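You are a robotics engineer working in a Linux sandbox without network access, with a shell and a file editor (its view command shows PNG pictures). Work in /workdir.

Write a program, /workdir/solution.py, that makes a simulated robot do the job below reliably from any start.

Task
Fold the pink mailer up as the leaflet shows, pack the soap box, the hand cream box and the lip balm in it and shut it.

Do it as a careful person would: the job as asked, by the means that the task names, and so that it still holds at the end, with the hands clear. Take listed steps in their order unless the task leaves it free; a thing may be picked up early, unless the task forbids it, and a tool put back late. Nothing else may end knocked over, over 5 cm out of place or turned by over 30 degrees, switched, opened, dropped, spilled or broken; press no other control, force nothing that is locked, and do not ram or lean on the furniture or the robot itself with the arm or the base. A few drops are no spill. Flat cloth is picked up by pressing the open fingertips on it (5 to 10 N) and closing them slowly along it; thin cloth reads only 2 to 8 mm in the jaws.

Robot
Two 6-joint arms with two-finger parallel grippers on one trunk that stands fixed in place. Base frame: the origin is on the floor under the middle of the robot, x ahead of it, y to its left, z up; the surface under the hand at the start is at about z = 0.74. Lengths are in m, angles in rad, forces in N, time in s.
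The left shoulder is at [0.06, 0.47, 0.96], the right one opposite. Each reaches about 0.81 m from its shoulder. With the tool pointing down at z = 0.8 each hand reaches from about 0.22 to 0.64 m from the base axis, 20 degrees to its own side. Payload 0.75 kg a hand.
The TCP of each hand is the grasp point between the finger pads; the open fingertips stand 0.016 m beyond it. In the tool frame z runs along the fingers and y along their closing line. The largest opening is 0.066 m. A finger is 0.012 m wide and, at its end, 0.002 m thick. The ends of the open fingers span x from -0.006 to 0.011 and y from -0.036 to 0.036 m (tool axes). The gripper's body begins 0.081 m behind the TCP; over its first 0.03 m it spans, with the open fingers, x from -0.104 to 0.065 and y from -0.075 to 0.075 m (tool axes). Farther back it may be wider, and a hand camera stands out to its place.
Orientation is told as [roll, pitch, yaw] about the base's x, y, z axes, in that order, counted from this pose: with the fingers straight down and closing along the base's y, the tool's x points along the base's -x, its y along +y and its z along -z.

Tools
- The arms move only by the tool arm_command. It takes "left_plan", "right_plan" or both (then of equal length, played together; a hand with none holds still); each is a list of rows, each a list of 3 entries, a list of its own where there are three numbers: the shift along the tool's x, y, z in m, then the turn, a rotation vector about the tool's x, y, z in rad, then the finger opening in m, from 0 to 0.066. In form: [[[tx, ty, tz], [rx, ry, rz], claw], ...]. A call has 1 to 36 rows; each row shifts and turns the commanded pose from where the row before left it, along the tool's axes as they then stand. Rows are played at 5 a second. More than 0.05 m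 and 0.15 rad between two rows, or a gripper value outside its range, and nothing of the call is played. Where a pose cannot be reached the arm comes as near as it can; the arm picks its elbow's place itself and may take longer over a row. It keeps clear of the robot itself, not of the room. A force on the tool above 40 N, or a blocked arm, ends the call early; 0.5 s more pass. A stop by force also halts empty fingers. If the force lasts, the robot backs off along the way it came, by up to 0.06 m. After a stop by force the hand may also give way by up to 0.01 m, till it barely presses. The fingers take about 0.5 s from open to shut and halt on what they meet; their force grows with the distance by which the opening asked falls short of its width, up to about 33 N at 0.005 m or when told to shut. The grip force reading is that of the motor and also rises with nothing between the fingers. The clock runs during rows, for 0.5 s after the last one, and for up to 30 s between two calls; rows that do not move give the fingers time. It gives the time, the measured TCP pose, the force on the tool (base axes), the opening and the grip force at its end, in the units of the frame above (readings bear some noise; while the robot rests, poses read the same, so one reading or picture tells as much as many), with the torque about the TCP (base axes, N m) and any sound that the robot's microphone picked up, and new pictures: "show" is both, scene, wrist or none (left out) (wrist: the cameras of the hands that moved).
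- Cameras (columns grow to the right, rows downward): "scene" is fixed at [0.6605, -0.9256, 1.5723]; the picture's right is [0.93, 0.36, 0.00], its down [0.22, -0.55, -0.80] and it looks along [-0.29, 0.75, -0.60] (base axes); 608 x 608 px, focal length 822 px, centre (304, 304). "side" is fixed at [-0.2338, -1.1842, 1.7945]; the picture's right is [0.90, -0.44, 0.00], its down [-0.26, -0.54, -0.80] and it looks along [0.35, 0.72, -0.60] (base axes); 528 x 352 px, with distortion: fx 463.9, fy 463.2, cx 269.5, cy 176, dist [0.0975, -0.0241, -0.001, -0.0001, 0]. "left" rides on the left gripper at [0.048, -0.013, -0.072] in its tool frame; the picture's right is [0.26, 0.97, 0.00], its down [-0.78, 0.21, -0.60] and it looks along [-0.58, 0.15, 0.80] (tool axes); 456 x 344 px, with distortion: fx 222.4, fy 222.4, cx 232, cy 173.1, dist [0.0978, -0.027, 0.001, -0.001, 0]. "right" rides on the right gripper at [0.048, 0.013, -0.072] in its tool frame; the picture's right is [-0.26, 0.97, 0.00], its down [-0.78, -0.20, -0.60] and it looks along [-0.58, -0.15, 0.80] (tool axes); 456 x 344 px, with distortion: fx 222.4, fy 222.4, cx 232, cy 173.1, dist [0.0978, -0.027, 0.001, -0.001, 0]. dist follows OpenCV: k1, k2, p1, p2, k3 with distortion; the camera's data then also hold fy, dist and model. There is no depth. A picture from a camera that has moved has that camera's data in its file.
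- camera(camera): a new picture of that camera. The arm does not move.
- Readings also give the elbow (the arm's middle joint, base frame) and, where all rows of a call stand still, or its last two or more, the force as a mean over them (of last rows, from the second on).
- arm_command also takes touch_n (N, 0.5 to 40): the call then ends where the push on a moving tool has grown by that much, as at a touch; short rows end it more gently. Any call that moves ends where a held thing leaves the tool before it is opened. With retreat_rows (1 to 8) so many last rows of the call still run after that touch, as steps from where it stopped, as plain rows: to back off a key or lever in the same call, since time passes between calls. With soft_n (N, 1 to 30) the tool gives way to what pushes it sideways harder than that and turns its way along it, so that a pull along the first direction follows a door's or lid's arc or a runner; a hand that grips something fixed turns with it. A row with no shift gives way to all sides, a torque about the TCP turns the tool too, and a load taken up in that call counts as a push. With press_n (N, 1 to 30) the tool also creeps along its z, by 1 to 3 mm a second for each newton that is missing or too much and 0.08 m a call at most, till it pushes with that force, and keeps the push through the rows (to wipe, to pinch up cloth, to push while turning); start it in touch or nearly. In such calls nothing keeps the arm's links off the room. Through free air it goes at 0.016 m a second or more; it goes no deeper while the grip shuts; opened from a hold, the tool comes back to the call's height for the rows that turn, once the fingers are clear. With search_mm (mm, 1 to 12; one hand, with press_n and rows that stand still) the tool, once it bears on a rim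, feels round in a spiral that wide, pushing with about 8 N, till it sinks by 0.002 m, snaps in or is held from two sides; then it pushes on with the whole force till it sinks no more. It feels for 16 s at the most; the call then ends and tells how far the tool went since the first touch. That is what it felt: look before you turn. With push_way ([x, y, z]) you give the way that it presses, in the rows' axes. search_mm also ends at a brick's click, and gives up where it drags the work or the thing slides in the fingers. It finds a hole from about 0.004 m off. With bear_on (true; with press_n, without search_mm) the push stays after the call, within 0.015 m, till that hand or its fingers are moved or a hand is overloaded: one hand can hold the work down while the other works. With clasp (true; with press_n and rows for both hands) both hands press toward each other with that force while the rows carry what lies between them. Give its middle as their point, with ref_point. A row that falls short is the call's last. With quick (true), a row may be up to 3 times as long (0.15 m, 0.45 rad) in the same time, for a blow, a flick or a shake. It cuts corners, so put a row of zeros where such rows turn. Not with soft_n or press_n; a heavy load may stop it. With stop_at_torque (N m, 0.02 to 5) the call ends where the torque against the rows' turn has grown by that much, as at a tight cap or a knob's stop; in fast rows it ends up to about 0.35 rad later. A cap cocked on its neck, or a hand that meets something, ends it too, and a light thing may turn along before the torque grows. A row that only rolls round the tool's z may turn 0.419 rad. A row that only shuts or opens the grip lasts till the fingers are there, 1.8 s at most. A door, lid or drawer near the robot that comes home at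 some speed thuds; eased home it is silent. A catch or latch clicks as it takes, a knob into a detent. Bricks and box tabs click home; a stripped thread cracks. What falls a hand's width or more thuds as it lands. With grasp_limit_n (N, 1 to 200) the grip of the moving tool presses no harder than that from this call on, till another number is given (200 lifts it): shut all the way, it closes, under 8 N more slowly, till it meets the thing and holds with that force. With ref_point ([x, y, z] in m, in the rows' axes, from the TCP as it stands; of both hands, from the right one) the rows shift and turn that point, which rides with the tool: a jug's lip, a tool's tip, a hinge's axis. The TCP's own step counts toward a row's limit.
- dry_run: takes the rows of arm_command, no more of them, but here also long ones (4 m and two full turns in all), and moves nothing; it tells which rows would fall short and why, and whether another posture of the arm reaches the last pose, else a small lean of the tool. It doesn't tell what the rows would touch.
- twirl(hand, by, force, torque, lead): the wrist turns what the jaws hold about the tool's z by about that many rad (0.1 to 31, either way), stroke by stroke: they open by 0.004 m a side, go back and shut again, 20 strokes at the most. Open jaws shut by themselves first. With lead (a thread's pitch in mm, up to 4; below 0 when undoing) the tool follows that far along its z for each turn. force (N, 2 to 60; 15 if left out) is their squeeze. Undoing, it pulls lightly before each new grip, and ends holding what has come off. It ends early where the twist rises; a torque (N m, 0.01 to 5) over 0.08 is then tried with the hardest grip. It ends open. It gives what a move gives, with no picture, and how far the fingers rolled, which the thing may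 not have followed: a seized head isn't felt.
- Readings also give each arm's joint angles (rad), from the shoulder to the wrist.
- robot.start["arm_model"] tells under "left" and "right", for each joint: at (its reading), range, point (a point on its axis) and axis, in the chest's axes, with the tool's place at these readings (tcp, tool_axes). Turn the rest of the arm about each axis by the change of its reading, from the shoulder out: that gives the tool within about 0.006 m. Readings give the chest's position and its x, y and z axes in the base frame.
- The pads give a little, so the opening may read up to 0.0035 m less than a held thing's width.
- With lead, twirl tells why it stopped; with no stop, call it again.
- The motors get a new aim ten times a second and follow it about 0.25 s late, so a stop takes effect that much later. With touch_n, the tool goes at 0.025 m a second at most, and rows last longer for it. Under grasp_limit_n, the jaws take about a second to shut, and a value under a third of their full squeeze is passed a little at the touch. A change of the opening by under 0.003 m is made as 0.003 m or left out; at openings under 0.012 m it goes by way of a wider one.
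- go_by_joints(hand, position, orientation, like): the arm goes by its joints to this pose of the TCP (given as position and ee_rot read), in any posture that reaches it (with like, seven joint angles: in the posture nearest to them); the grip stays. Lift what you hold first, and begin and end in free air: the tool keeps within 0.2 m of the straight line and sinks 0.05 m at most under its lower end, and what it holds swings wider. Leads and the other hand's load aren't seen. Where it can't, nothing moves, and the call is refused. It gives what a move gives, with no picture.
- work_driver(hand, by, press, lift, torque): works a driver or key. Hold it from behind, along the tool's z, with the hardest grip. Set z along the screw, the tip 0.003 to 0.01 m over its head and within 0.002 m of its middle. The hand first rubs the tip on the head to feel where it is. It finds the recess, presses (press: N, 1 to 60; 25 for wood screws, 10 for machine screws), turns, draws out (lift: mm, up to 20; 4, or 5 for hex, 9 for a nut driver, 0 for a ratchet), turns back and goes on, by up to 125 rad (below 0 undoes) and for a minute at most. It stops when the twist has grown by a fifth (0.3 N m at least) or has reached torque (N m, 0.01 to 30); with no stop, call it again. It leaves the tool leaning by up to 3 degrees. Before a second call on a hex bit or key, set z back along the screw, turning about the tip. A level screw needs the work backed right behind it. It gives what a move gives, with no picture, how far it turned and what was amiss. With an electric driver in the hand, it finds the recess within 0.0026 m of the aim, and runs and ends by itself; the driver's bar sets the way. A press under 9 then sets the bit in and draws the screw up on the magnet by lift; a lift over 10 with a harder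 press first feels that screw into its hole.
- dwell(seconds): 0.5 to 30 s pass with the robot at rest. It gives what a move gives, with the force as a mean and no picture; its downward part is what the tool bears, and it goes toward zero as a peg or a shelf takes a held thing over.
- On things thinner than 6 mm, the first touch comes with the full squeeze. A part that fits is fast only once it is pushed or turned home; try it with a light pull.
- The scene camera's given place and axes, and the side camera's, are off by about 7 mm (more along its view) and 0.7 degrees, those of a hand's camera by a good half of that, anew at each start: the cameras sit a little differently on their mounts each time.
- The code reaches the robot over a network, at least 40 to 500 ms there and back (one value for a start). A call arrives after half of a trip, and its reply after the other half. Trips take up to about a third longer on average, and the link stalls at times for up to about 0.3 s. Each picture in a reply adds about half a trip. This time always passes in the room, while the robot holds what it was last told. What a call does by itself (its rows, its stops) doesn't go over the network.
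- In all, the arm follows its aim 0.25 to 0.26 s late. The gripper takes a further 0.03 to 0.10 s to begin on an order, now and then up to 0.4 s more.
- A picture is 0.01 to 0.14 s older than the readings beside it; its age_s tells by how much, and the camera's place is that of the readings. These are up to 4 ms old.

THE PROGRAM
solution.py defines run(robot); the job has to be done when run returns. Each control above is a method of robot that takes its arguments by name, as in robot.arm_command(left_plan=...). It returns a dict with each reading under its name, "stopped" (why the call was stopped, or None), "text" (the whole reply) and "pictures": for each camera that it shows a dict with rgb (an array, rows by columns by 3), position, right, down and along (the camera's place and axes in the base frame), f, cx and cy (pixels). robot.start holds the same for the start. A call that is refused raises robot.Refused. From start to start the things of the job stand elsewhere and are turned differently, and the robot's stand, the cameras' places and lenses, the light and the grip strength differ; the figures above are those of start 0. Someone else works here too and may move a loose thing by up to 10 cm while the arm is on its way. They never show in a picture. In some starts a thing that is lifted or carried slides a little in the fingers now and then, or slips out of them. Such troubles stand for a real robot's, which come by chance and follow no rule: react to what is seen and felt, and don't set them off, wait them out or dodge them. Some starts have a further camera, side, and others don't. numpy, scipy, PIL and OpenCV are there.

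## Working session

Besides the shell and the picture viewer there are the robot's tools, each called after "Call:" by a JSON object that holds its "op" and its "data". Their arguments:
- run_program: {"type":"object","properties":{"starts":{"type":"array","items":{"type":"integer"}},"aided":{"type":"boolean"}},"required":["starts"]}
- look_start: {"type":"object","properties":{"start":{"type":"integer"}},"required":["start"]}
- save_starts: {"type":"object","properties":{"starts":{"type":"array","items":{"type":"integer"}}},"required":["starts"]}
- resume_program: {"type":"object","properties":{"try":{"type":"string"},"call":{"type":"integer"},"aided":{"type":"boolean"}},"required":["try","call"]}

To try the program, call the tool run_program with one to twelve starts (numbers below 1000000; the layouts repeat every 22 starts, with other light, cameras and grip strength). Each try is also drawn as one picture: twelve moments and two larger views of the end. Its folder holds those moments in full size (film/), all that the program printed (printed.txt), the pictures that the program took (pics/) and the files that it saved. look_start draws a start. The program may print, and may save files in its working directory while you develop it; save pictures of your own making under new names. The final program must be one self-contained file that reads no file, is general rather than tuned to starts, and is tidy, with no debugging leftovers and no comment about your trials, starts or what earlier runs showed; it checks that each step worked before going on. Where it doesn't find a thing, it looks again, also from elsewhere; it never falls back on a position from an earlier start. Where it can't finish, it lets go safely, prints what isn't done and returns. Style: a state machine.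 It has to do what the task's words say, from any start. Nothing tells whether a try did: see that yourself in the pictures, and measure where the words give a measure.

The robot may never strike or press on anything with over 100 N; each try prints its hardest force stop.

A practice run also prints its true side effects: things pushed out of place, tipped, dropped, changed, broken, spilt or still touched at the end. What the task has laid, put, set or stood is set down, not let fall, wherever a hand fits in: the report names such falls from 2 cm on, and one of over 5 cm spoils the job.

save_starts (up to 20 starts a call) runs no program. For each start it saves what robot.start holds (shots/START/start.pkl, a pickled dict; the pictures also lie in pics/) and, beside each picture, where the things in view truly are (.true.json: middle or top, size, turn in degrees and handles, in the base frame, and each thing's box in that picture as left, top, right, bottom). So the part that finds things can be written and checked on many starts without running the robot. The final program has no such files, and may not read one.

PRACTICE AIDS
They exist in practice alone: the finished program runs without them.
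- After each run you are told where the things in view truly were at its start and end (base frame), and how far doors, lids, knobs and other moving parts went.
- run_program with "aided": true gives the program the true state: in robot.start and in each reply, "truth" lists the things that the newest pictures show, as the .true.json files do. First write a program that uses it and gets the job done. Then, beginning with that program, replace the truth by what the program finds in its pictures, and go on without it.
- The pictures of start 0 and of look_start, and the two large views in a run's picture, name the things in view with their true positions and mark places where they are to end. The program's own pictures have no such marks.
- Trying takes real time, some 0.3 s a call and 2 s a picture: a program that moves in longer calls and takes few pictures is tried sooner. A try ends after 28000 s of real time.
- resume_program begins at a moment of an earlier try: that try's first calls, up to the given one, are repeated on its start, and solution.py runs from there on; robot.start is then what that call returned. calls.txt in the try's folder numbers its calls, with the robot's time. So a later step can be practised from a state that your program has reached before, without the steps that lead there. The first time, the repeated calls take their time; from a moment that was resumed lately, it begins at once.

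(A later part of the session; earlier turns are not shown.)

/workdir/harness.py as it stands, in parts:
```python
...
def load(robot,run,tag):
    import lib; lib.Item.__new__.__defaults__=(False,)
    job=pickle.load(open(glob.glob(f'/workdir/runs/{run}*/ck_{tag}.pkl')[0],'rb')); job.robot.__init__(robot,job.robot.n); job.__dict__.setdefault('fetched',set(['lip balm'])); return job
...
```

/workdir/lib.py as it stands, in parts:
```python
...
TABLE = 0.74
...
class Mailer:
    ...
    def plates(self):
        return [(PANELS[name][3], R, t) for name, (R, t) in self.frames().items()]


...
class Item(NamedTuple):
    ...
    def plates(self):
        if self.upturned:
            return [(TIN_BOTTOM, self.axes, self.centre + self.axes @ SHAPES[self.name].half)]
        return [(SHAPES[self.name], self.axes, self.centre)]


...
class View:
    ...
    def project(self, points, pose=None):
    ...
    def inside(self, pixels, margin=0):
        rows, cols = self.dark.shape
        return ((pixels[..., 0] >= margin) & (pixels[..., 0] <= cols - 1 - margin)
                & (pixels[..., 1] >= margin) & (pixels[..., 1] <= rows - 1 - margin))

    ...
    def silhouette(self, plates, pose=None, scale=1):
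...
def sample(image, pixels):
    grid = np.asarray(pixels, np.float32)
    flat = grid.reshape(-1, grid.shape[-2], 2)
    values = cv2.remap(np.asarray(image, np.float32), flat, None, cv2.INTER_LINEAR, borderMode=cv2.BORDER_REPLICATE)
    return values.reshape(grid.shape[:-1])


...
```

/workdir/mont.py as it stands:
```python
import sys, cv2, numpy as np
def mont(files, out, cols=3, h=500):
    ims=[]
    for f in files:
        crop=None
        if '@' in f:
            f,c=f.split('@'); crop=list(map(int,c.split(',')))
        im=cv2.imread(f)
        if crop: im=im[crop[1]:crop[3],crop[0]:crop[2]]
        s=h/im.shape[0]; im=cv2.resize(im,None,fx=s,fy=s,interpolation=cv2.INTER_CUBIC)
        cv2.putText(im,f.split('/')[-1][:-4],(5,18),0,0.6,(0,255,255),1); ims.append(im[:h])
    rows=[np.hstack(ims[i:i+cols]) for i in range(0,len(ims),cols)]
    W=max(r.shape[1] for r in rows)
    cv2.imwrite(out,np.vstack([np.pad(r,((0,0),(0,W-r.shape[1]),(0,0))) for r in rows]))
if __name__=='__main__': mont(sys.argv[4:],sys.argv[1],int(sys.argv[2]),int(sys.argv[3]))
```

```bash
cd /workdir; sed -n 1,270p src/g_fold.py
```

```text
# ---------------------------------------------------------------- folding

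WALL = 'outer', 'top', 'inner'


class Folding(Bench):
    """The steps of the leaflet. A crease springs back by about a third, so each is folded too far and held for a while."""

    def __init__(self, robot):
        super().__init__(robot)
        self.locked = set()     # the arms on whose side the tabs have clicked home

    def flat_place(self):
        return min(0.345, self.far - 0.272)

    def work_place(self):
        return min(WORK_X, self.far - 0.145)

    def press_on_card(self, arm):
        """Puts a fingertip on a small panel far to the side, from where it turns the blank, and keeps clear of a raised lid."""
        start, s = self.mailer, arm.side
        u, v, outward = (82, 128 * s, 0.15) if start.folds['back'] < 5 else (-6, 146 * s, 0.42)
        toward_shoulder = vec(SHOULDER[0], SHOULDER[1] * s, TABLE) - start.point(u, v, 0)
        lean = np.interp(np.linalg.norm(toward_shoulder), (0.4, 0.65), (-0.1, 0.35))
        self.hold(arm, u, v, (vec(0.05, outward * s, 1) + lean * unit(toward_shoulder)) @ start.axes, (0, 1, 0) @ start.axes, 7)

    def slide_to(self, x):
        """Drags the mailer until it lies straight at x, with a fingertip of each hand pressed on it."""
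        for _ in range(4):
            start = self.mailer
            way = vec(x - start.x, WORK_Y - start.y, -start.yaw)
            if np.abs(way / (0.012, 0.018, 6)).max() < 1:
                return
            paths = {}
            for arm in self.arms:
                self.press_on_card(arm)
                points = [start.moved(*way * share).point(*start.local(arm.aim.point)) for share in np.linspace(0, 1, 7)]
                paths[arm] = [arm.aim._replace(point=b, push=arm.aim.push + 3 * unit(b - a)) for a, b in zip(points, points[1:])]
            self.hands.play(paths, step=0.008)
            self.mailer = start.moved(*way)
            st(self, 'slid', *self.arms)
            for arm in self.arms:
                self.bear(arm, 3)
            for arm in self.arms:
                self.let_go(arm, 50)
            self.look_around(slack=0.02)
        raise Mishap('the mailer does not slide to its place')

    def set_box(self, y):
        """Unless the open box stands straight at y, takes it by a side wall and slides it there."""
        arm, strayed = self.left, vec(self.mailer.x - WORK_X, self.mailer.y - y, self.mailer.yaw) / (0.015, 0.03, 7)
        aim = partial(self.at, (-15, 95, 40), (-0.25, 0, 1), (0, -1, 0))
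        if np.abs(strayed).max() > 1 and self.mailer.folds['lid'] < 10:
            self.move_clear(arm, aim(0.034).drawn_back(0.06), (0.1, 0.2, 0.3))
            self.hands.go(arm, aim(0.034), step=0.015)
            self.hands.go(arm, aim(0), grasp_limit_n=15)
            self.mailer = Mailer(WORK_X, y, 0, self.mailer.folds)
            self.hands.go(arm, aim(0), step=0.008)
            self.withdraw(arm, 0.03, 0.08)
            self.look_around(slack=0.02)

    def lift_edge(self, arm, u, v, width, angle):
        """Lifts a flap that lies flat by the friction of a fingertip on its edge, so that its crease keeps it off the table."""
        inward, up, force = vec(0, -arm.side, 0), vec(0, 0, 1), 11

        def aim(place, push=(0, 0, 0)):
            return self.at(place, up - 0.33 * inward, (0, 1, 0), OPEN, arm.side, push)

        start = aim(vec(u, v, 0.5) - 8 * inward)
        self.hands.travel(arm, self.beside(start, 0, 0, 50))
        self.land(arm, start, 6)
        edge = vec(u, v, self.mailer.local(arm.aim.point)[2])
        self.hands.go(arm, *[aim(edge + depth * inward, push * inward - 6 * up) for depth, push in ((0, 2), (2, force / 2 + 1), (2, force + 1))],
                      step=0.003, rest=1)
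        st(self, 'at edge', arm)
        hinge = self.mailer.local(arm.where(arm.side).point) + width * inward
        self.hands.go(arm, *[aim(hinge + width * (up * np.sin(a) - inward * np.cos(a)) + 5 * up, force * inward * np.cos(a / 1.3))
                             for a in np.radians(np.linspace(0, angle, 8))], step=0.005)
        here = arm.where(arm.side)
        self.hands.go(arm, self.beside(here, 0, 12 * arm.side, 10), self.beside(here, 0, 42 * arm.side, 10), step=0.015)

    def lift_panel(self, arm, name, *edge):
        for _ in range(3):
            self.lift_edge(arm, *edge)
            self.let_go(arm, 40)
            self.look_from(arm, 0.006, {name: (0, 48)})
            if self.mailer.folds[name] > 8:
                break

    # The back wall has no edge to take it by: it is worked through the lid's left wing.

    def lift_wing(self):
        self.hold(self.right, 150, -50, (np.interp(self.mailer.x, (0.26, 0.34), (-0.12, -0.35)), -0.45, 1), (1, -0.8, 0), 24)
        self.look_from(self.left, 0.006)
        self.lift_panel(self.left, 'left wing', 184, 140.5, 53, 50)
        self.let_go(self.right, 40)

    def on_wing(self, grip, back, lid, wing, pull=0, down=0, gap=0, off=0):
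        """The left hand with a finger under the wing; grip is the place along it, the fingers' slant and that finger."""
        place, slant, finger = grip
        return self.on('left wing', {'back': back, 'lid': lid, 'left wing': wing}, (place, 98, -CARD / 2 - off), (slant, 1, 0),
                       (0, 0, -finger), gap, finger, (-pull, 0, -down))

    def pinch_wing(self, grip, angle):
        arm, folds, (place, slant, _) = self.left, self.mailer.folds, grip
        aim = partial(self.on_wing, grip, folds['back'], folds['lid'], angle)
        under, rise = aim(gap=OPEN, off=2), -9 if folds['back'] > 20 else 3
        outside = under._replace(point=self.on('lid', {}, (place + 25 * slant, 152, rise), (0, 1, 0), (0, 0, 1), 0).point)
        self.hands.travel(arm, self.beside(outside, 0, 20, 50), outside)
        self.hands.settle(arm)
        self.hands.go(arm, under, step=0.01)
        self.hands.go(arm, *[aim(gap=gap, off=4) for gap in (0.05, 0.035, 0.02, 0.014)])
        self.hands.settle(arm)
        self.pinch({arm: aim()})

    def bend_wing(self, grip, *steps):
        self.hands.go(self.left, *[self.on_wing(grip, *step) for step in steps], step=0.01)
        self.note_folds(dict(zip(('back', 'lid', 'left wing'), steps[-1])))
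        st(self, f'{steps[-1]}', self.left)
        if self.left.gap < 0.0008:
            raise Mishap('the wing slipped out of the fingers')

    def drop_wing(self):
        self.hands.go(self.left, self.left.aim.told_by(0)._replace(gap=0.03), rest=2)
        self.hands.go(self.left, self.left.aim.drawn_back(0.075))

    def raise_back(self):
        """Gives the back wall its first bend, and draws the mailer, which is shorter now, away from the robot."""
        grip, carried = (172, 0.2, 1), (45, 0, 10)
        near = np.interp(self.mailer.x, (0.26, 0.3), (1, 0))
        self.hold(self.right, 15 * near - 10, -20 * near - 125, (0.1 * near - 0.08, -0.42, 1), (0, 1, 0), 24)
        self.look_from(self.left, 0.006)
        self.pinch_wing(grip, 58)
        self.bend_wing(grip, (15, 0, 50), (30, 3, 42), (45, 6, 30, 0, 1), (60, 8, 22, 0, 3), (75, 8, 10, 0, 4), (88, 8, 0, 0, 5))
        self.hands.wait(3)
        self.bend_wing(grip, (75, 5, 5, 0, 3), (60, 2, 10), carried)
        self.let_go(self.right, 80)
        self.mailer = Mailer(self.work_place(), WORK_Y, 0, self.mailer.folds)
        self.hands.go(self.left, self.beside(self.on_wing(grip, *carried), 0, 0, 4), step=0.012)
        self.drop_wing()

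    def fold_back(self):
        grip, holder = (145, 0.7, -1), self.right
        self.slide_to(self.work_place())
        self.hold(holder, -35, 10, (-0.8, -0.15, 1), (-0.87, 0.5, 0), 24)
        self.look_from(self.left, 0.006)
        self.pinch_wing(grip, 25)
        self.bend_wing(grip, (60, -5, 20, 1, 0), (75, -12, 15, 2, 2), (90, -18, 10, 3, 4), (105, -22, 5, 3, 6), (118, -24, 0, 2, 9))
        held = holder.aim.relaxed()
        way_out = self.beside(held, 0, -10, 18), self.beside(held, 5, -220, 30)
        self.hands.go(holder, held, *way_out)
        self.bend_wing(grip, (130, -24, 0, 1, 9), (145, -24, 0, 1, 9))
        self.hands.wait(15)
        self.bend_wing(grip, (130, -24, 0, 1, 9), (116, -24, 0, 2, 9))
        self.hands.go(holder, way_out[0])
        self.land(holder, held, 24)
        self.bend_wing(grip, (105, -22, 0, 2, 5), (92, -14, 5, 1, 1), (81, -4, 10))
        self.drop_wing()
        self.hands.go(holder, held, *way_out)

    def prop_front(self):
        """Rocks the mailer back by its wing, and lets the front wall come down on a finger."""
        lifter, arm = self.arms
        self.pinch_wing((145, 0.7, -1), self.mailer.folds['left wing'])
        self.look_from(arm, 0.006)
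        level, pivot = self.beside(lifter.aim, 0, 0, 1), self.mailer.point(HALF_DEPTH, 0, 0)

        def rocked(angle):
            rock = turn(self.mailer.axes[:, 1] * np.radians(angle))
            return level._replace(point=pivot + rock @ (level.point - pivot), axes=rock @ level.axes)

        prop = self.at((-105, 80, 1), (-0.42, -0.15, 1), (-1, 0, 0), OPEN, 1)
        steep = self.at((-128, 80, 7), (-0.22, -0.15, 1), (-1, 0, 0), OPEN, 1)
        self.hands.travel(arm, self.beside(prop, -10, -80, 125), self.beside(prop, -19, 0, 80))
        self.hands.go(lifter, rocked(20), step=0.005)
        truth(self)
        self.hands.travel(arm, steep)
        self.hands.settle(arm)
        self.hands.go(arm, self.beside(prop, 0, 0, 3), prop._replace(push=vec(0, 0, -5)), step=0.004)
        self.bear(arm, 6)
        self.hands.go(lifter, rocked(9), step=0.004)
        self.drop_wing()
        truth(self)

    def fold_front(self):
        """While the wall is low, the finger also pushes toward the crease, so that the edge does not slide down it."""
        holder, arm = self.arms

        def aim(angle, force):
            lean, at_edge = np.interp(angle, (30, 60, 100, 142), (0.42, 0.33, 0.33, 0.55)), angle < 72
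            square = self.against('front', {'front': angle}, (-119 if at_edge else -106, 80), (-lean, -0.15, 1), (-1, 0, 0),
                                  np.interp(angle, (20, 70), (OPEN, 0.032)), 1, force).drawn_back(-0.014 * at_edge)
            return square._replace(push=square.push + self.mailer.axes[:, 0] * np.interp(angle, (19, 45), (3.5, 0)))

        def sweep(*steps):
            aims = [aim(*step) for step in steps]
            self.hands.play({arm: aims, holder: [holder.aim._replace(push=vec(*-0.6 * pushing.push[:2], -22)) for pushing in aims]}, step=0.008)
            st(self, f'front {steps[-1]}', arm)

        self.slide_to(WORK_X)
        self.prop_front()
        self.hold(holder, -5, 150, (-0.06, 0.54, 1), (0, 1, 0), 22)
        self.hands.go(arm, arm.aim._replace(push=self.mailer.axes @ (5, 0, -1)))
        sweep((19, 5), (32, 6), (45, 6))
        sweep((60, 6), (75, 6), (90, 7), (108, 8))
        sweep((120, 8), (132, 9), (142, 10))
        truth(self)
        self.hands.wait(15)
        sweep((130, 7), (115, 4), (100, 2), (85, 0), (74, 0))
        self.let_go(arm, 60)
        self.hands.travel(arm, self.beside(arm.aim, 0, -160, 30))
        self.let_go(holder, 60)

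    def hold_front(self, arm):
        """Takes the front wall between the whole length of the fingers, with their tips pressed on the base."""
        def aim(gap, height):
            return self.on('front', {'front': 88.5}, (-HALF_DEPTH - height, 35 * arm.side, 0), (-1, 0.15 * arm.side, 0), (0, 0, arm.side), gap)

        self.hands.travel(arm, self.beside(arm.aim, 0, 0, 40), aim(0.04, 100))
        self.hands.travel(arm, aim(0.04, 50), aim(0.022, 25))
        self.land(arm, aim(0.014, 1.5), 2)
        self.pinch({arm: arm.aim})
        self.bear(arm, 20)

    def fold_ear(self, arm, wall):
        s, name, back = arm.side, f'{arm.hand} {wall} ear', wall == 'back'
        start, standing = self.mailer.folds[name], self.mailer.folds[wall]

        def aim(angle, force=0, off=4):
            if back:
                guide = np.interp(angle, (start, 100), (standing, 82))
                lean = np.interp(guide, (45, 76), (-0.05, -0.38))
                u, v = np.interp(angle, (60, 120), (max(84, 120 - 0.55 * standing), 76)), np.interp(angle, (0, 45), (134, 129))
            else:
                guide, lean, u, v = 88, np.interp(angle, (20, 110), (-0.26, 0.05)), -72, 133
            wrist = (lean, s * np.interp(angle, (50, 125), (0.85 if back else 0.8, 0.95)), 1)
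            return self.against(name, {name: angle, wall: guide}, (u, v * s), wrist, (-0.77 * s, -0.64, 0), 0, 0, force, off)

        behind = aim(start, off=23 if back else 12)
        way_in = [(-60, 25, 80), (-40, 42, 15), (3, 40, 6)] if back else [(20, 0, 80), (-10, 0, 60)]
        self.hands.travel(arm, *[self.beside(behind, u, v * s, w) for u, v, w in way_in])
        self.hands.travel(arm, behind, step=0.012)
        st(self, 'behind', arm)
        self.hands.settle(arm)
        for angles in np.linspace(start, 70, 7), np.linspace(82, 140, 6):
            self.hands.go(arm, *[aim(angle, np.interp(angle, (start, start + 20, 140), (0, 2.5, 4))) for angle in angles], step=0.007)
        st(self, name, arm)
        truth(self, (arm.hand,))
        self.hands.wait(12)
        self.hands.go(arm, aim(120, 2), aim(100, 1), aim(80), aim(62), step=0.007)
        self.hands.go(arm, self.beside(arm.aim, -10, 20 * s, 50))
        self.note_folds({name: 76 if back else 86})

    def fold_ears(self, arm):
        holder = self.hands.other(arm)
        self.slide_to(WORK_X)
        self.hold_front(holder)
        self.look_from(arm, 0.006, {'back': (55, 84)})
        for wall in 'back', 'front':
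            if self.mailer.folds[f'{arm.hand} {wall} ear'] < 62:
                self.fold_ear(arm, wall)
        self.hands.travel(arm, self.beside(arm.aim, 0, 0, 80))
        self.withdraw(holder, 0.025, 0.1)

    def hold_base(self, arm):
        self.hold(arm, 3, 50 * arm.side, (-0.25, 0.07 * arm.side, 1), (0, -1, 0), 22)

    def leave_base(self, arm):
        free = arm.aim.relaxed()
        self.hands.go(arm, free, *[self.beside(free, u, v * arm.side, w) for u, v, w in ((-4, 15, 25), (-8, 27, 55), (-10, 29, 82), (-14, 64, 100))], step=0.015)
```

```bash
cd /workdir; sed -n 271,521p src/g_fold.py
```

```text
    def lift_flap(self, arm):
        holder = self.hands.other(arm)
        self.hold_base(holder)
        self.look_from(arm, 0.006)
        self.lift_panel(arm, f'{arm.hand} outer', 0, 228.5 * arm.side, 130, 45)
        self.leave_base(holder)

    def on_flap(self, arm, outer, roll, force):
        """The inner fingertip against the side flap, as that is raised and then bent over by the angle roll."""
        s, hand, stage = arm.side, arm.hand, outer + roll
        folds = {f'{hand} outer': outer, f'{hand} top': 0.82 * roll, f'{hand} inner': 0.18 * roll}
        wrist = (np.interp(stage, (20, 100, 165), (0.12, -0.1, -0.84)), s * np.interp(stage, (20, 70, 110, 165), (0.5, 0.42, 0.3, 0.03)), 1)
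        twist = np.radians(np.interp(stage, (30, 90), (35, 0)))
        aim = self.against(f'{hand} inner', folds, (np.interp(stage, (100, 150), (8, 41)), s * (229 if roll < 15 else 196)), wrist,
                           (s * np.sin(twist), -np.cos(twist), 0), 0.048 if roll > 50 else 0, s, force, np.interp(roll, (0, 90), (2, 0)))
        if roll >= 15:
            return aim
        depth = np.interp(outer, (30, 80), (0.014, 0.038))
        bulk = (0.38 * depth - 0.001) * np.cos(twist) + (0.47 * depth + 0.005) * np.sin(twist)
        return aim.shifted(aim.axes @ vec(bulk * np.sin(twist), -s * bulk * np.cos(twist), depth))

    def astride(self, arm, outside, height, gap, inward=0, down=0, outer=90, tilt=0):
        """The fingers to both sides of a side wall, told by the outer fingertip."""
        s = arm.side
        place = vec(43 - 30 * tilt, HALF_WIDTH, 0) + rx(outer - 90) @ vec(0, outside - HALF_WIDTH, height)
        return self.at(place * (1, s, 1), (-0.84 - 0.4 * tilt, s * tilt, 1), (0, -1, s * tilt), gap, -s, (0, -s * inward, -down))

    def raise_flap(self, arm):
        """Stands a side wall up and bends its inner half over, so that a downward push keeps it there."""
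        outer, top, inner = (self.mailer.folds[f'{arm.hand} {part}'] for part in WALL)
        roll = top + inner if top + inner > 30 else 0
        if roll > 55:
            way_in = [self.astride(arm, 112, height, 0.058, 0, 0, outer, 0.7) for height in (125, 65)]
            sweep = [self.astride(arm, 111, 48, 0.058, 0, 0, outer, 0.7)]
            sweep += [self.astride(arm, 101, 47, 0.052, 2, 0, angle, 0.7) for angle in np.linspace(outer, 87, 4)]
            sweep += [self.astride(arm, 104, 50, 0.046, 0, 6)]
        else:
            outside = self.beside(self.on_flap(arm, outer, roll, 0), 0, 12 * arm.side, -3)
            way_in = [self.beside(outside, 0, 0, 90), outside]
            sweep = [self.on_flap(arm, angle, roll, 2) for angle in np.linspace(outer, 90, 7)]
            sweep += [self.on_flap(arm, 89, angle, 5) for angle in np.linspace(roll, 75, 6)[1:]]
        self.hands.travel(arm, *way_in)
        self.hands.settle(arm)
        self.hands.go(arm, *sweep, step=0.008)
        self.note_folds({f'{arm.hand} {part}': angle for part, angle in zip(WALL, (85, 60, 35))})
        wlog(self, 'raised', arm)

    def right_back_wall(self, arm):
        """Holds the back wall by an ear, just short of upright: leaning either way, it would be in the way of the side wall's top."""
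        s, name, start = arm.side, f'{arm.hand} back ear', self.mailer.folds['back']

        def aim(angle, gap, push=(0, 0, 0)):
            return self.on(name, {'back': angle, name: 86}, (93, 130 * s, 0), (1, 0.72 * s, 0), (0, 0, -s), gap, 0, push)

        def seen_angle():
            views = self.eyes.from_room() + [self.eyes.from_hand(arm) for arm in self.arms]
            mailer, _ = self.eyes.track(views, self.mailer, 0.004, {'back': (84, 96)})
            seen(self, mailer, _, views)
            log('   back', mailer.folds['back'], self.robot.all.get('pink mailer back wall', {}).get('now'), self.mailer.local(arm.where().point), arm.force)
            return mailer.folds['back']

        self.hands.travel(arm, aim(start, 0.036).drawn_back(0.06))
        self.hands.settle(arm)
        self.hands.go(arm, aim(start, 0.036), step=0.012)
        self.pinch({arm: arm.aim})
        self.hands.go(arm, aim(min(start + 4, 90), 0, (-2, 0, -6)), aim(90, 0, (-2, 0, -10)), step=0.003)
        self.note_folds({'back': 90})
        held, hinge, upright = arm.where()._replace(gap=0, push=vec(0, 0, -3)), self.mailer.point(HALF_DEPTH, 0, 0), seen_angle()
        for angle in np.arange(4, 10.1, 1.5):
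            rock = turn(self.mailer.axes[:, 1] * np.radians(angle))
            self.hands.go(arm, held._replace(point=hinge + rock @ (held.point - hinge), axes=rock @ held.axes))
            if seen_angle() < min(upright, 92.5) - 2.6:
                break

    def hold_wall(self, arm, place, wrist, force, closing=(0, 1, 0)):
        """Presses on the top of a side wall that is locked; a hand that leans outward would creep off unless it pushed inward."""
        aim = partial(self.at, (place[0], place[1] * arm.side, 66), vec(1, arm.side, 1) * wrist, closing, 0)
        self.hands.travel(arm, self.beside(aim(), 0, 35 * wrist[1] * arm.side, 34 + 20 * wrist[1]), self.beside(aim(), 0, 5 * arm.side, 22))
        self.look([arm], 0.005)
        self.land(arm, aim(), force, 0.1 * force * wrist[1])

    def note_locked(self, arm):
        self.locked.add(arm)
        self.note_folds({f'{arm.hand} {name}': 90 for name in WALL + ('front ear', 'back ear')} | {'front': 89, 'back': 89})

    def lock_wall(self, arm):
        """Rolls the inner wall down, shuts the wall between the fingers, and presses its tabs home with the gripper's rail."""
        clicks = self.hands.clicks
        self.hands.go(arm, self.astride(arm, 113, 56, 0.046, -1, 6), self.astride(arm, 103, 54, 0.036, 2, 7),
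                      self.astride(arm, 100, 48, 0.03, 4.5, 7), step=0.003)
        wlog(self, 'rolled', arm)
        self.hands.go(arm, self.astride(arm, 100, 28, 0.03, 4, 4), self.astride(arm, 100, 21, 0.03, 3, 2), step=0.005)
        self.insist(arm, (0, 0, 1))
        wlog(self, 'low', arm)
        high = self.astride(arm, 100, 21, 0.01).told_by(0)._replace(gap=0)
        self.hands.go(arm, high, rest=5, grasp_limit_n=200)
        wlog(self, 'shut', arm)
        for gap in 0, 0.013, 0, 0.016, 0:
            self.hands.go(arm, self.beside(high, 0, 0, -8)._replace(gap=gap, push=vec(0, 0, -8)), step=0.003, rest=2, grasp_limit_n=7)
            for force in 15, 22:
                self.bear(arm, force)
            wlog(self, f'pressed {gap}', arm)
            if self.hands.clicks > clicks:
                self.hands.go(arm, arm.aim._replace(gap=0.018))
                self.hands.wait(10)
                wlog(self, 'seated', arm)
                break
            self.hands.go(arm, arm.aim._replace(push=vec(0, 0, -8)), arm.aim._replace(gap=0, push=vec(0, 0, -4)), rest=3, grasp_limit_n=200)
            self.hands.go(arm, high, step=0.004)
        if self.hands.clicks > clicks:
            self.note_locked(arm)

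    def fold_wall(self, arm):
        holder, hand = self.hands.other(arm), arm.hand
        outer = self.mailer.folds[f'{hand} outer']
        self.hold_base(holder)
        self.look_from(arm, 0.006, {f'{hand} outer': (outer - 12, outer + 12)})
        self.raise_flap(arm)
        self.leave_base(holder)
        if holder in self.locked:
            self.hold_wall(holder, (0, 95), (-0.55, 0.15, 1), 15)
        else:
            self.right_back_wall(holder)
        self.lock_wall(arm)
        if holder not in self.locked:
            self.withdraw(holder, 0.03, 0.07)
        self.withdraw(arm, 0.02, 0.1)
        if holder in self.locked:
            self.withdraw(holder, 0, 0.07)

    def seat_walls(self):
        """Presses both side walls' tops level, with the fingertips' whole width across them."""
        for arm in self.arms:
            self.hold_wall(arm, (0, 94), (-0.4, 0, 1), 17, closing=(-arm.side, 0, 0))
        self.hands.wait(3)
        for arm in self.arms[::-1]:
            wlog(self, 'top pressed', arm)
            self.withdraw(arm, 0, 0.07)

    def fold_wings(self):
        """Takes both wings from above, folds them in and lowers the lid till they stand between the side walls."""
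        def aim(arm, lid, wing, gap=0, inward=0, down=0, slant=0.2):
            s, name = arm.side, f'{arm.hand} wing'
            return self.on(name, {'lid': lid, name: wing}, (189, 113.5 * s, 0), (1, 0.27 * s, np.interp(wing, (40, 95), (0, -slant))),
                           (0, 0, -s), gap, 0, (0, -s * inward, -down))

        def leave(arm):
            self.withdraw(arm, 0.024, 0.025)
            self.hands.go(arm, self.beside(arm.aim, -35, 0, 28), self.beside(arm.aim, -35, 50 * arm.side, 42), step=0.01, touch_n=15)
            self.hands.go(arm, self.beside(arm.aim, 0, 50 * arm.side, 15))

        self.set_box(WORK_Y)
        folds = self.mailer.folds
        around = {arm: aim(arm, folds['lid'], folds[f'{arm.hand} wing'], 0.038) for arm in self.arms}
        for arm in self.arms:
            self.move_clear(arm, around[arm].drawn_back(0.06), (0.2, 0.28))
        self.hands.play({arm: [around[arm]] for arm in self.arms}, step=0.015)
        for arm in self.arms:
            self.hands.settle(arm)
        self.pinch(around)
        steps = ((-5, 25, 0, 0, 2), (-5, 50, 0, 2, 3), (0, 75, 0, 4, 4), (3, 102, 0, 6, 5), (15, 102, 0, 6, 5), (25, 100, 0, 6, 4),
                 (35, 96, 0, 4, 4), (45, 92, 0, 1, 4), (58, 92, 0, 0, 4))
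        self.hands.play({arm: [aim(arm, *step) for step in steps] for arm in self.arms}, step=0.006)
        st(self, 'wings', *self.arms)
        truth(self, ('scene', 'left', 'right'))
        self.hands.wait(20)
        self.note_folds({'lid': 56, 'left wing': 90, 'right wing': 90})
        self.hands.go(self.left, aim(self.left, 57, 90, 0, 0, 4, 0), step=0.006)
        self.hands.go(self.left, self.left.where()._replace(gap=0, push=vec(0, 0, -4)))
        leave(self.right)
        truth(self)
        self.look_from(self.right, 0.006)
        self.hold_wall(self.right, (-10, 93.5), (-0.2, 0.75, 1), 15)
        leave(self.left)
        self.withdraw(self.right, 0, 0.08)
        self.note_folds({'lid': 35, 'left wing': 88, 'right wing': 88})

    def crease_tuck(self):
        arm, lid, tuck = self.left, self.mailer.folds['lid'], self.mailer.folds['tuck']

        def aim(lid, tuck, force=0, gap=0):
            push = ry(-90 - lid - tuck) @ vec(-force, 0, 0.3 * force)
            return self.on('tuck', {'lid': lid, 'tuck': tuck}, (272, 58, 0), (0.1, 1, 0), (0, 0, 1), gap, 0, push)

        self.hands.travel(arm, aim(lid, tuck, gap=0.045).drawn_back(0.07))
        self.hands.go(arm, aim(lid, tuck, gap=0.04), step=0.015)
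        self.pinch({arm: arm.aim})
        for step in [(min(lid, 45), max(tuck, 20), 2)] + [(40, angle, 4) for angle in (45, 70, 96)]:
            self.hands.go(arm, aim(*step), step=0.006)
            log('   holder', self.right.lag() * 1000, self.right.force)
            if self.right.lag()[2] > 0.007:
                self.hands.go(arm, aim(lid, tuck), step=0.008)
                raise Mishap('the fingertip that holds the box slid off')
        st(self, 'tuck', arm)
        truth(self, ('scene', 'left'))
        self.hands.wait(15)
        self.hands.go(arm, aim(38, 74), aim(35, 57), step=0.008)
        self.withdraw(arm, 0.03, 0.07)
        self.note_folds({'lid': 38, 'tuck': 52})

    def on_lid(self, panel, lid, tuck, force=0, down=0, off=0):
        """The left hand as a fork: its near finger on the tuck, or its far one on the lid."""
        u, lean, gap, finger = (264, 0.27, 0.047, 1) if panel == 'tuck' else (182, 0.05, OPEN, -1)
        aim = self.against(panel, {'lid': lid, 'tuck': tuck}, (u, 25), (-lean, 0.1, 1), (-1, 0, 0), gap, finger, force, off)
        return aim._replace(push=aim.push - (0, 0, down))

    def tuck_in(self):
        """One finger bends the tuck in behind the front wall, while the other pushes the lid down.

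        The lid is kept on its way down: unless it pushes back, the fingertip slides up the tuck instead of bending it.
        """
        arm, on_tuck = self.left, partial(self.on_lid, 'tuck')
        self.look_from(arm, 0.005, {'lid': (25, 70), 'tuck': (20, 80)})
        lid, tuck = self.mailer.folds['lid'], self.mailer.folds['tuck']
        self.hands.travel(arm, on_tuck(lid, tuck, off=50), on_tuck(lid, tuck, off=8))
        self.hands.settle(arm)
        bent = 118 + 4 * (self.attempt % 3)
        steps = (lid, tuck, 0), ((lid + 52) / 2, tuck + 6, 0.5), (51, 72, 1.5), (53, 86, 2), (54, 100, 2), (54, bent, 2)
        self.hands.go(arm, *[on_tuck(*step) for step in steps], step=0.004)
        st(self, 'tuck bent', arm)
        self.look([arm], 0.003, {'lid': (48, 72), 'tuck': (95, 120)}, shapes=[{'lid': 54, 'tuck': 112}, {'lid': 64, 'tuck': 85}, {'lid': 69, 'tuck': 52}])
        if self.mailer.folds['tuck'] < 98:
            raise Mishap('the fingertip slid off the tuck')
        self.hands.go(arm, on_tuck(60, bent, 2, 1), on_tuck(67, bent - 2, 2, 3), step=0.004)
        self.insist(arm, (0, 0, 1), 14)
        st(self, 'tuck in', arm)
        truth(self, ('scene', 'left'))
        u, _, w = self.mailer.local(arm.where(1).point)
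        if u < -HALF_DEPTH or w > 82:
            raise Mishap('the tuck did not go in behind the front wall')

    def shut_lid(self):
        (arm, holder), on_lid = self.arms, partial(self.on_lid, 'lid')
        self.hold_wall(holder, (-10, 93.5), (-0.2, 0.75, 1), 22)
        self.look_from(arm, 0.005, {'lid': (25, 90)})
        if self.mailer.folds['lid'] > 62 and self.mailer.folds['tuck'] > 82:
            self.hands.travel(arm, on_lid(self.mailer.folds['lid'], 90, off=40))
        else:
            self.crease_tuck()
            self.tuck_in()
        self.hands.go(arm, on_lid(73, 90, 3), on_lid(82, 90, 5), on_lid(90, 90, 10), step=0.004)
        self.insist(arm, (0, 0, 1))
        self.bear(arm, 15)
        st(self, 'lid', arm)
        if self.mailer.local(arm.where(-1).point)[2] > HEIGHT + 11:
            raise Mishap('the lid does not go down')
        self.hands.wait(20)
        self.withdraw(holder, 0, 0.08)
        self.let_go(arm, 80)
        self.note_folds({'lid': 90, 'tuck': 89})
```

```bash
cd /workdir; d=$(ls -d runs/096_start203*); ls $d/seen_7[34]*; python mont.py v/m.png 2 600 $d/seen_733_scene.jpg $d/seen_741_scene.jpg $d/seen_733_left.jpg $d/seen_741_left.jpg; sed -n '733,742p' $d/calls.txt
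```

```text
runs/096_start203/seen_733_left.jpg
runs/096_start203/seen_733_scene.jpg
runs/096_start203/seen_733_side.jpg
runs/096_start203/seen_741_left.jpg
runs/096_start203/seen_741_scene.jpg
runs/096_start203/seen_741_side.jpg
733 1509.1 s camera
734 1518.1 s arm_command
735 1519.5 s arm_command
736 1520.5 s arm_command
737 1521.6 s arm_command
738 1527.7 s arm_command
739 1528.1 s camera
740 1528.7 s camera
741 1529.2 s camera
742 1531.9 s arm_command
```

View /workdir/v/m.png

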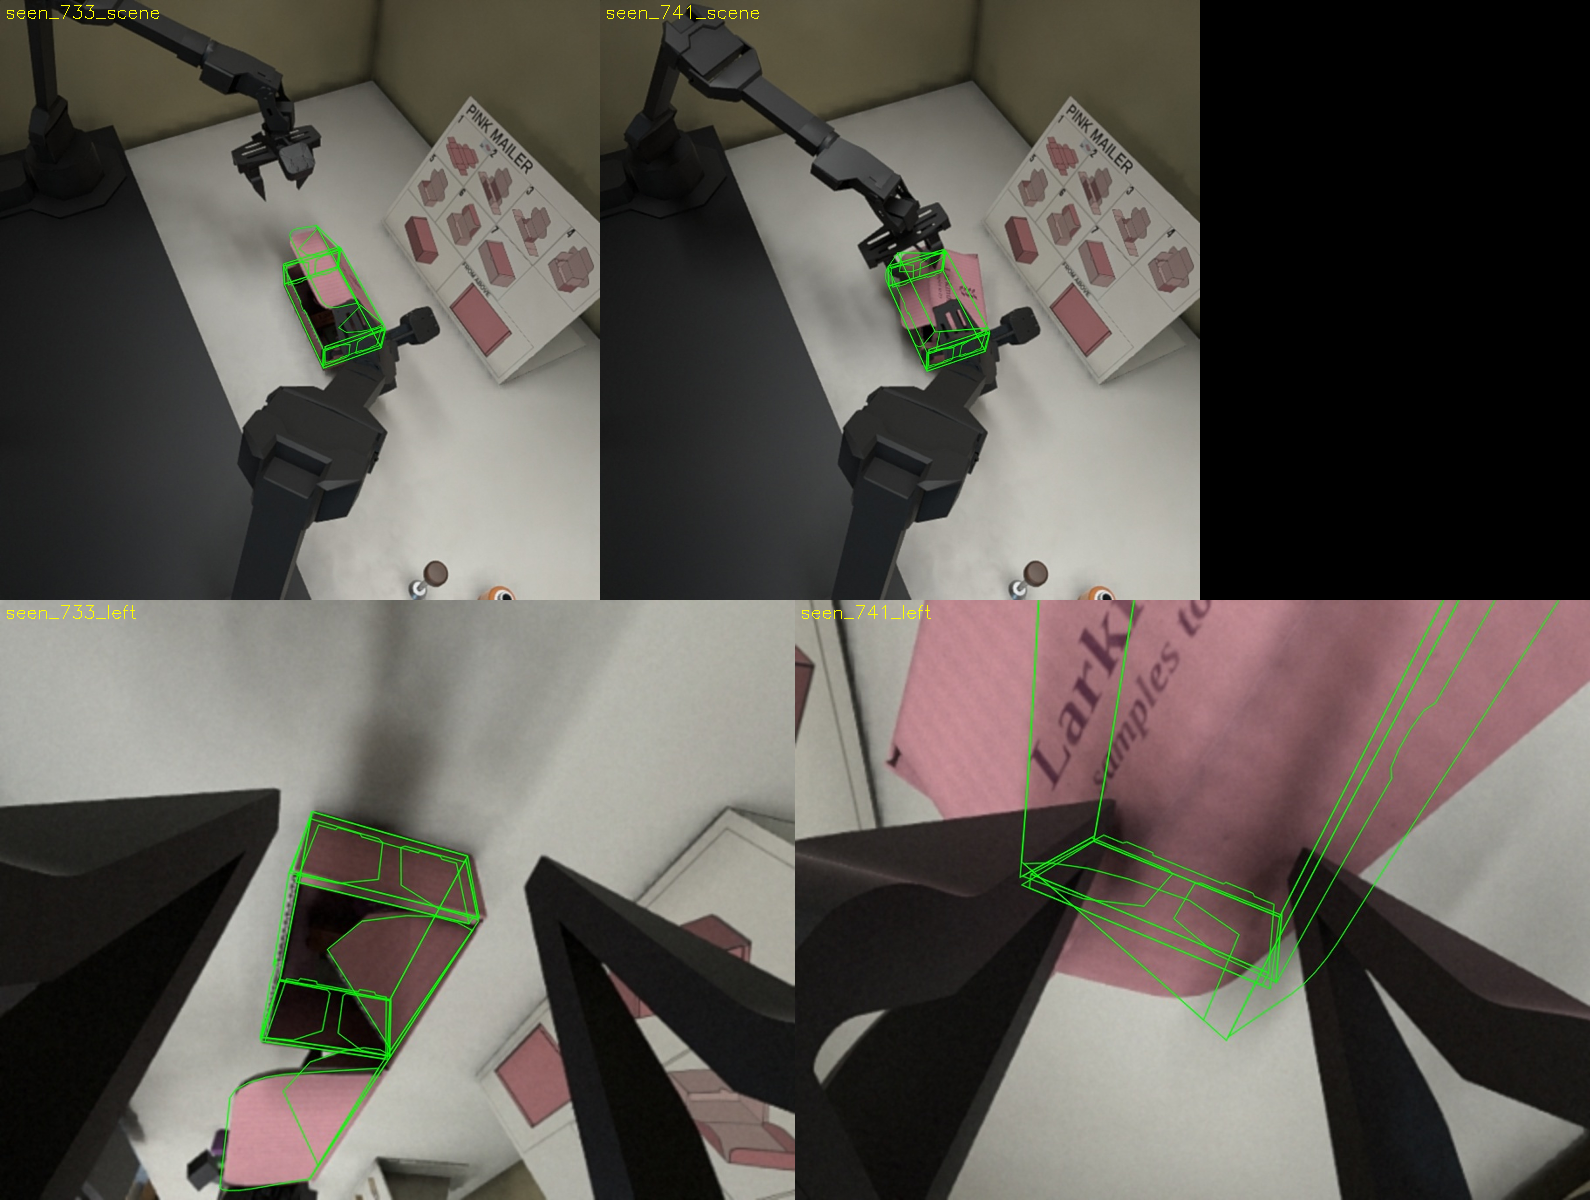

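```bash
cd /workdir; cat > t48.py <<'E'
import glob,re,sys
for d in sorted(sum((glob.glob(f'runs/{r}_*') for r in sys.argv[1:]),[])):
    try: L=open(d+'/log.txt').read().split('\n')
    except: continue
    out=[]
    for i,l in enumerate(L):
        if 'tuck bent' in l:
            def yaw(s):
                m=re.search(r'SEEN \S+ \S+ (\S+) .*?(err \S+ \S+ (-?\d+))?\|',s); 
                a=re.search(r'SEEN \S+ \S+ (\S+)',s); e=re.search(r'err \S+ \S+ (-?\d+)',s)
                return int(a[1])-(int(e[1]) if e else 0)
            prev=[s for s in L[:i] if 'SEEN' in s][-2:]; nxt=[s for s in L[i:] if 'SEEN' in s][:2]
            out.append(f"{[yaw(s) for s in prev+nxt]} F{re.search(r'F (.*) gap',l)[1]}")
    print(d[5:],*out)
E
python t48.py 092 095 096
```

```text
092_start130 [-3, -3, -3, -3] F[-4.   4.3  1.8]
092_start131
092_start132 [3, 2, 2, 2] F[-5.5  3.6  2.6]
092_start134 [0, -1, -1, -1] F[-5.4  4.8  2.7]
092_start137 [2, 0, 0, 0] F[-5.2  4.3  2.2]
092_start138 [-1, -2, -2, -2] F[-5.3  3.4  2.3]
092_start139 [1, -1, -1, -1] F[-5.   5.   2.4]
092_start141 [0, -1, -2, -2] F[-5.4  5.2  2.5]
092_start143 [-1, -3, -3, -4] F[-5.2  5.5  1.3]
092_start145 [0, -2, -3, -3] F[-6.3  4.1  2.4]
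092_start146 [3, 0, 0, 0] F[-6.   3.7  1.9]
092_start148 [0, -1, -2, -2] F[-6.   3.3  1.6]
095_start131
095_start177 [0, -2, -2, -2] F[-6.4  4.   2. ]
095_start179 [3, 1, 1, 1] F[-5.9  4.   3.5]
095_start180 [0, -3, -3, -3] F[-5.8  4.7  2.8]
095_start184 [2, 1, 1, 1] F[-6.1  2.7  3.2]
095_start186 [6, 3, 3, 3] F[-5.6  3.9  2.8]
095_start188 [1, 0, 0, 0] F[-5.6  5.3  2.1]
095_start191 [2, 1, 1, 1] F[-5.2  3.3  2.5]
095_start193 [2, 0, 0, 0] F[-5.5  3.3  2.4]
095_start194 [2, 1, 1, 1] F[-5.   2.5  2.8]
095_start195 [-2, -5, -5, -5] F[-6.7  4.2  2. ]
095_start197 [2, 1, 1, 1] F[-5.1  5.1  2.2]
096_start200 [0, -1, -1, -1] F[-5.   3.   3.7]
096_start201 [-2, -3, -3, -3] F[-6.  5.  3.]
096_start202
096_start203 [-2, -3, -23, -23] F[-1.7  1.5  2.6] [-23, -24, -24, -23] F[-6.   4.6  2.4]
096_start204 [1, -1, -1, -2] F[-5.4  5.   1.9]
096_start205 [1, -1, -1, -1] F[-5.7  4.4  2.7]
096_start206 [-2, -4, -4, -4] F[-5.   4.2  2.4]
096_start207 [3, 1, 1, 1] F[-5.5  4.7  2.2]
096_start208 [-1, -2, -2, -2] F[-5.2  4.   1.8]
096_start209 [-1, -3, -3, -3] F[-4.4  4.1  4.3]
096_start210 [0, -1, -1, -2] F[-6.   4.6  2. ]
096_start211 [-2, -3, -3, -3] F[-5.5  4.9  1.5]
```

```bash
cd /workdir; cat > t49.py <<'E'
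import sys,pickle,glob,numpy as np,cv2,time
import harness, lib
from lib import *
def search_standing_tin(views, mailer):
    """Where the lip balm stands on its rim, or None: the best place for an upright arch of its lid's colour, with none to either side."""
    x, y = np.meshgrid(np.arange(0.15, 0.75, 0.002), np.arange(-0.56, 0.56, 0.002), indexing='ij')
    maps = []
    for view in views:
        tint = view.tints['lip balm'] * ~view.dark * (cv2.dilate(view.silhouette(mailer.plates()), np.ones((5, 5))) == 0)
        pixels = view.project(np.stack([x, y, np.full_like(x, TABLE + 0.034)], -1))
        maps.append(sample(tint, pixels) * view.inside(pixels))
    top = np.sort(maps, axis=0)[-3]
    return x,y,top,maps
d=glob.glob('runs/096_start202*')[0]
rows=[]
for f,g in (('766','750'),('795','779'),('819','803'),('835','803')):
    views=pickle.load(open(f'{d}/scan_{f}.pkl','rb')); m=pickle.load(open(f'{d}/views_{g}.pkl','rb'))[1]
    x,y,top,maps=search_standing_tin(views,m)
    i,j=int((0.564-.15)/.002),int((.283+.56)/.002)
    print(top.max(), (top>0.5).sum(), (top[i-25:i+25,j-25:j+25]>.5).sum(), len(views))
    rows.append(np.hstack([cv2.resize(np.pad(a[i-25:i+25,j-25:j+25],1,constant_values=.5),None,fx=3,fy=3) for a in maps+[top]]))
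cv2.imwrite('v/m.png',np.vstack(rows)*255)
E
python t49.py; python - <<'E'
import pickle,glob,sys
sys.path.insert(0,'/workdir')
import harness,lib
v=pickle.load(open('/workdir/runs/096_start202/views_803.pkl','rb'))
print(v[2].get('lip balm'))
E
```

```text
1.0 3093 70 10
1.0 2950 67 10
1.0 2431 38 10
1.0 2368 29 10
{'name': 'lip balm', 'centre': [0.564, 0.283, 0.761], 'size': [0.042, 0.042, 0.016], 'yaw': 3.0, 'tilt': 90, 'foot_top_z': [0.731, 0.791]}[ WARN:0@0.936] global loadsave.cpp:1063 imwrite_ Unsupported depth image for selected encoder is fallbacked to CV_8U.
```

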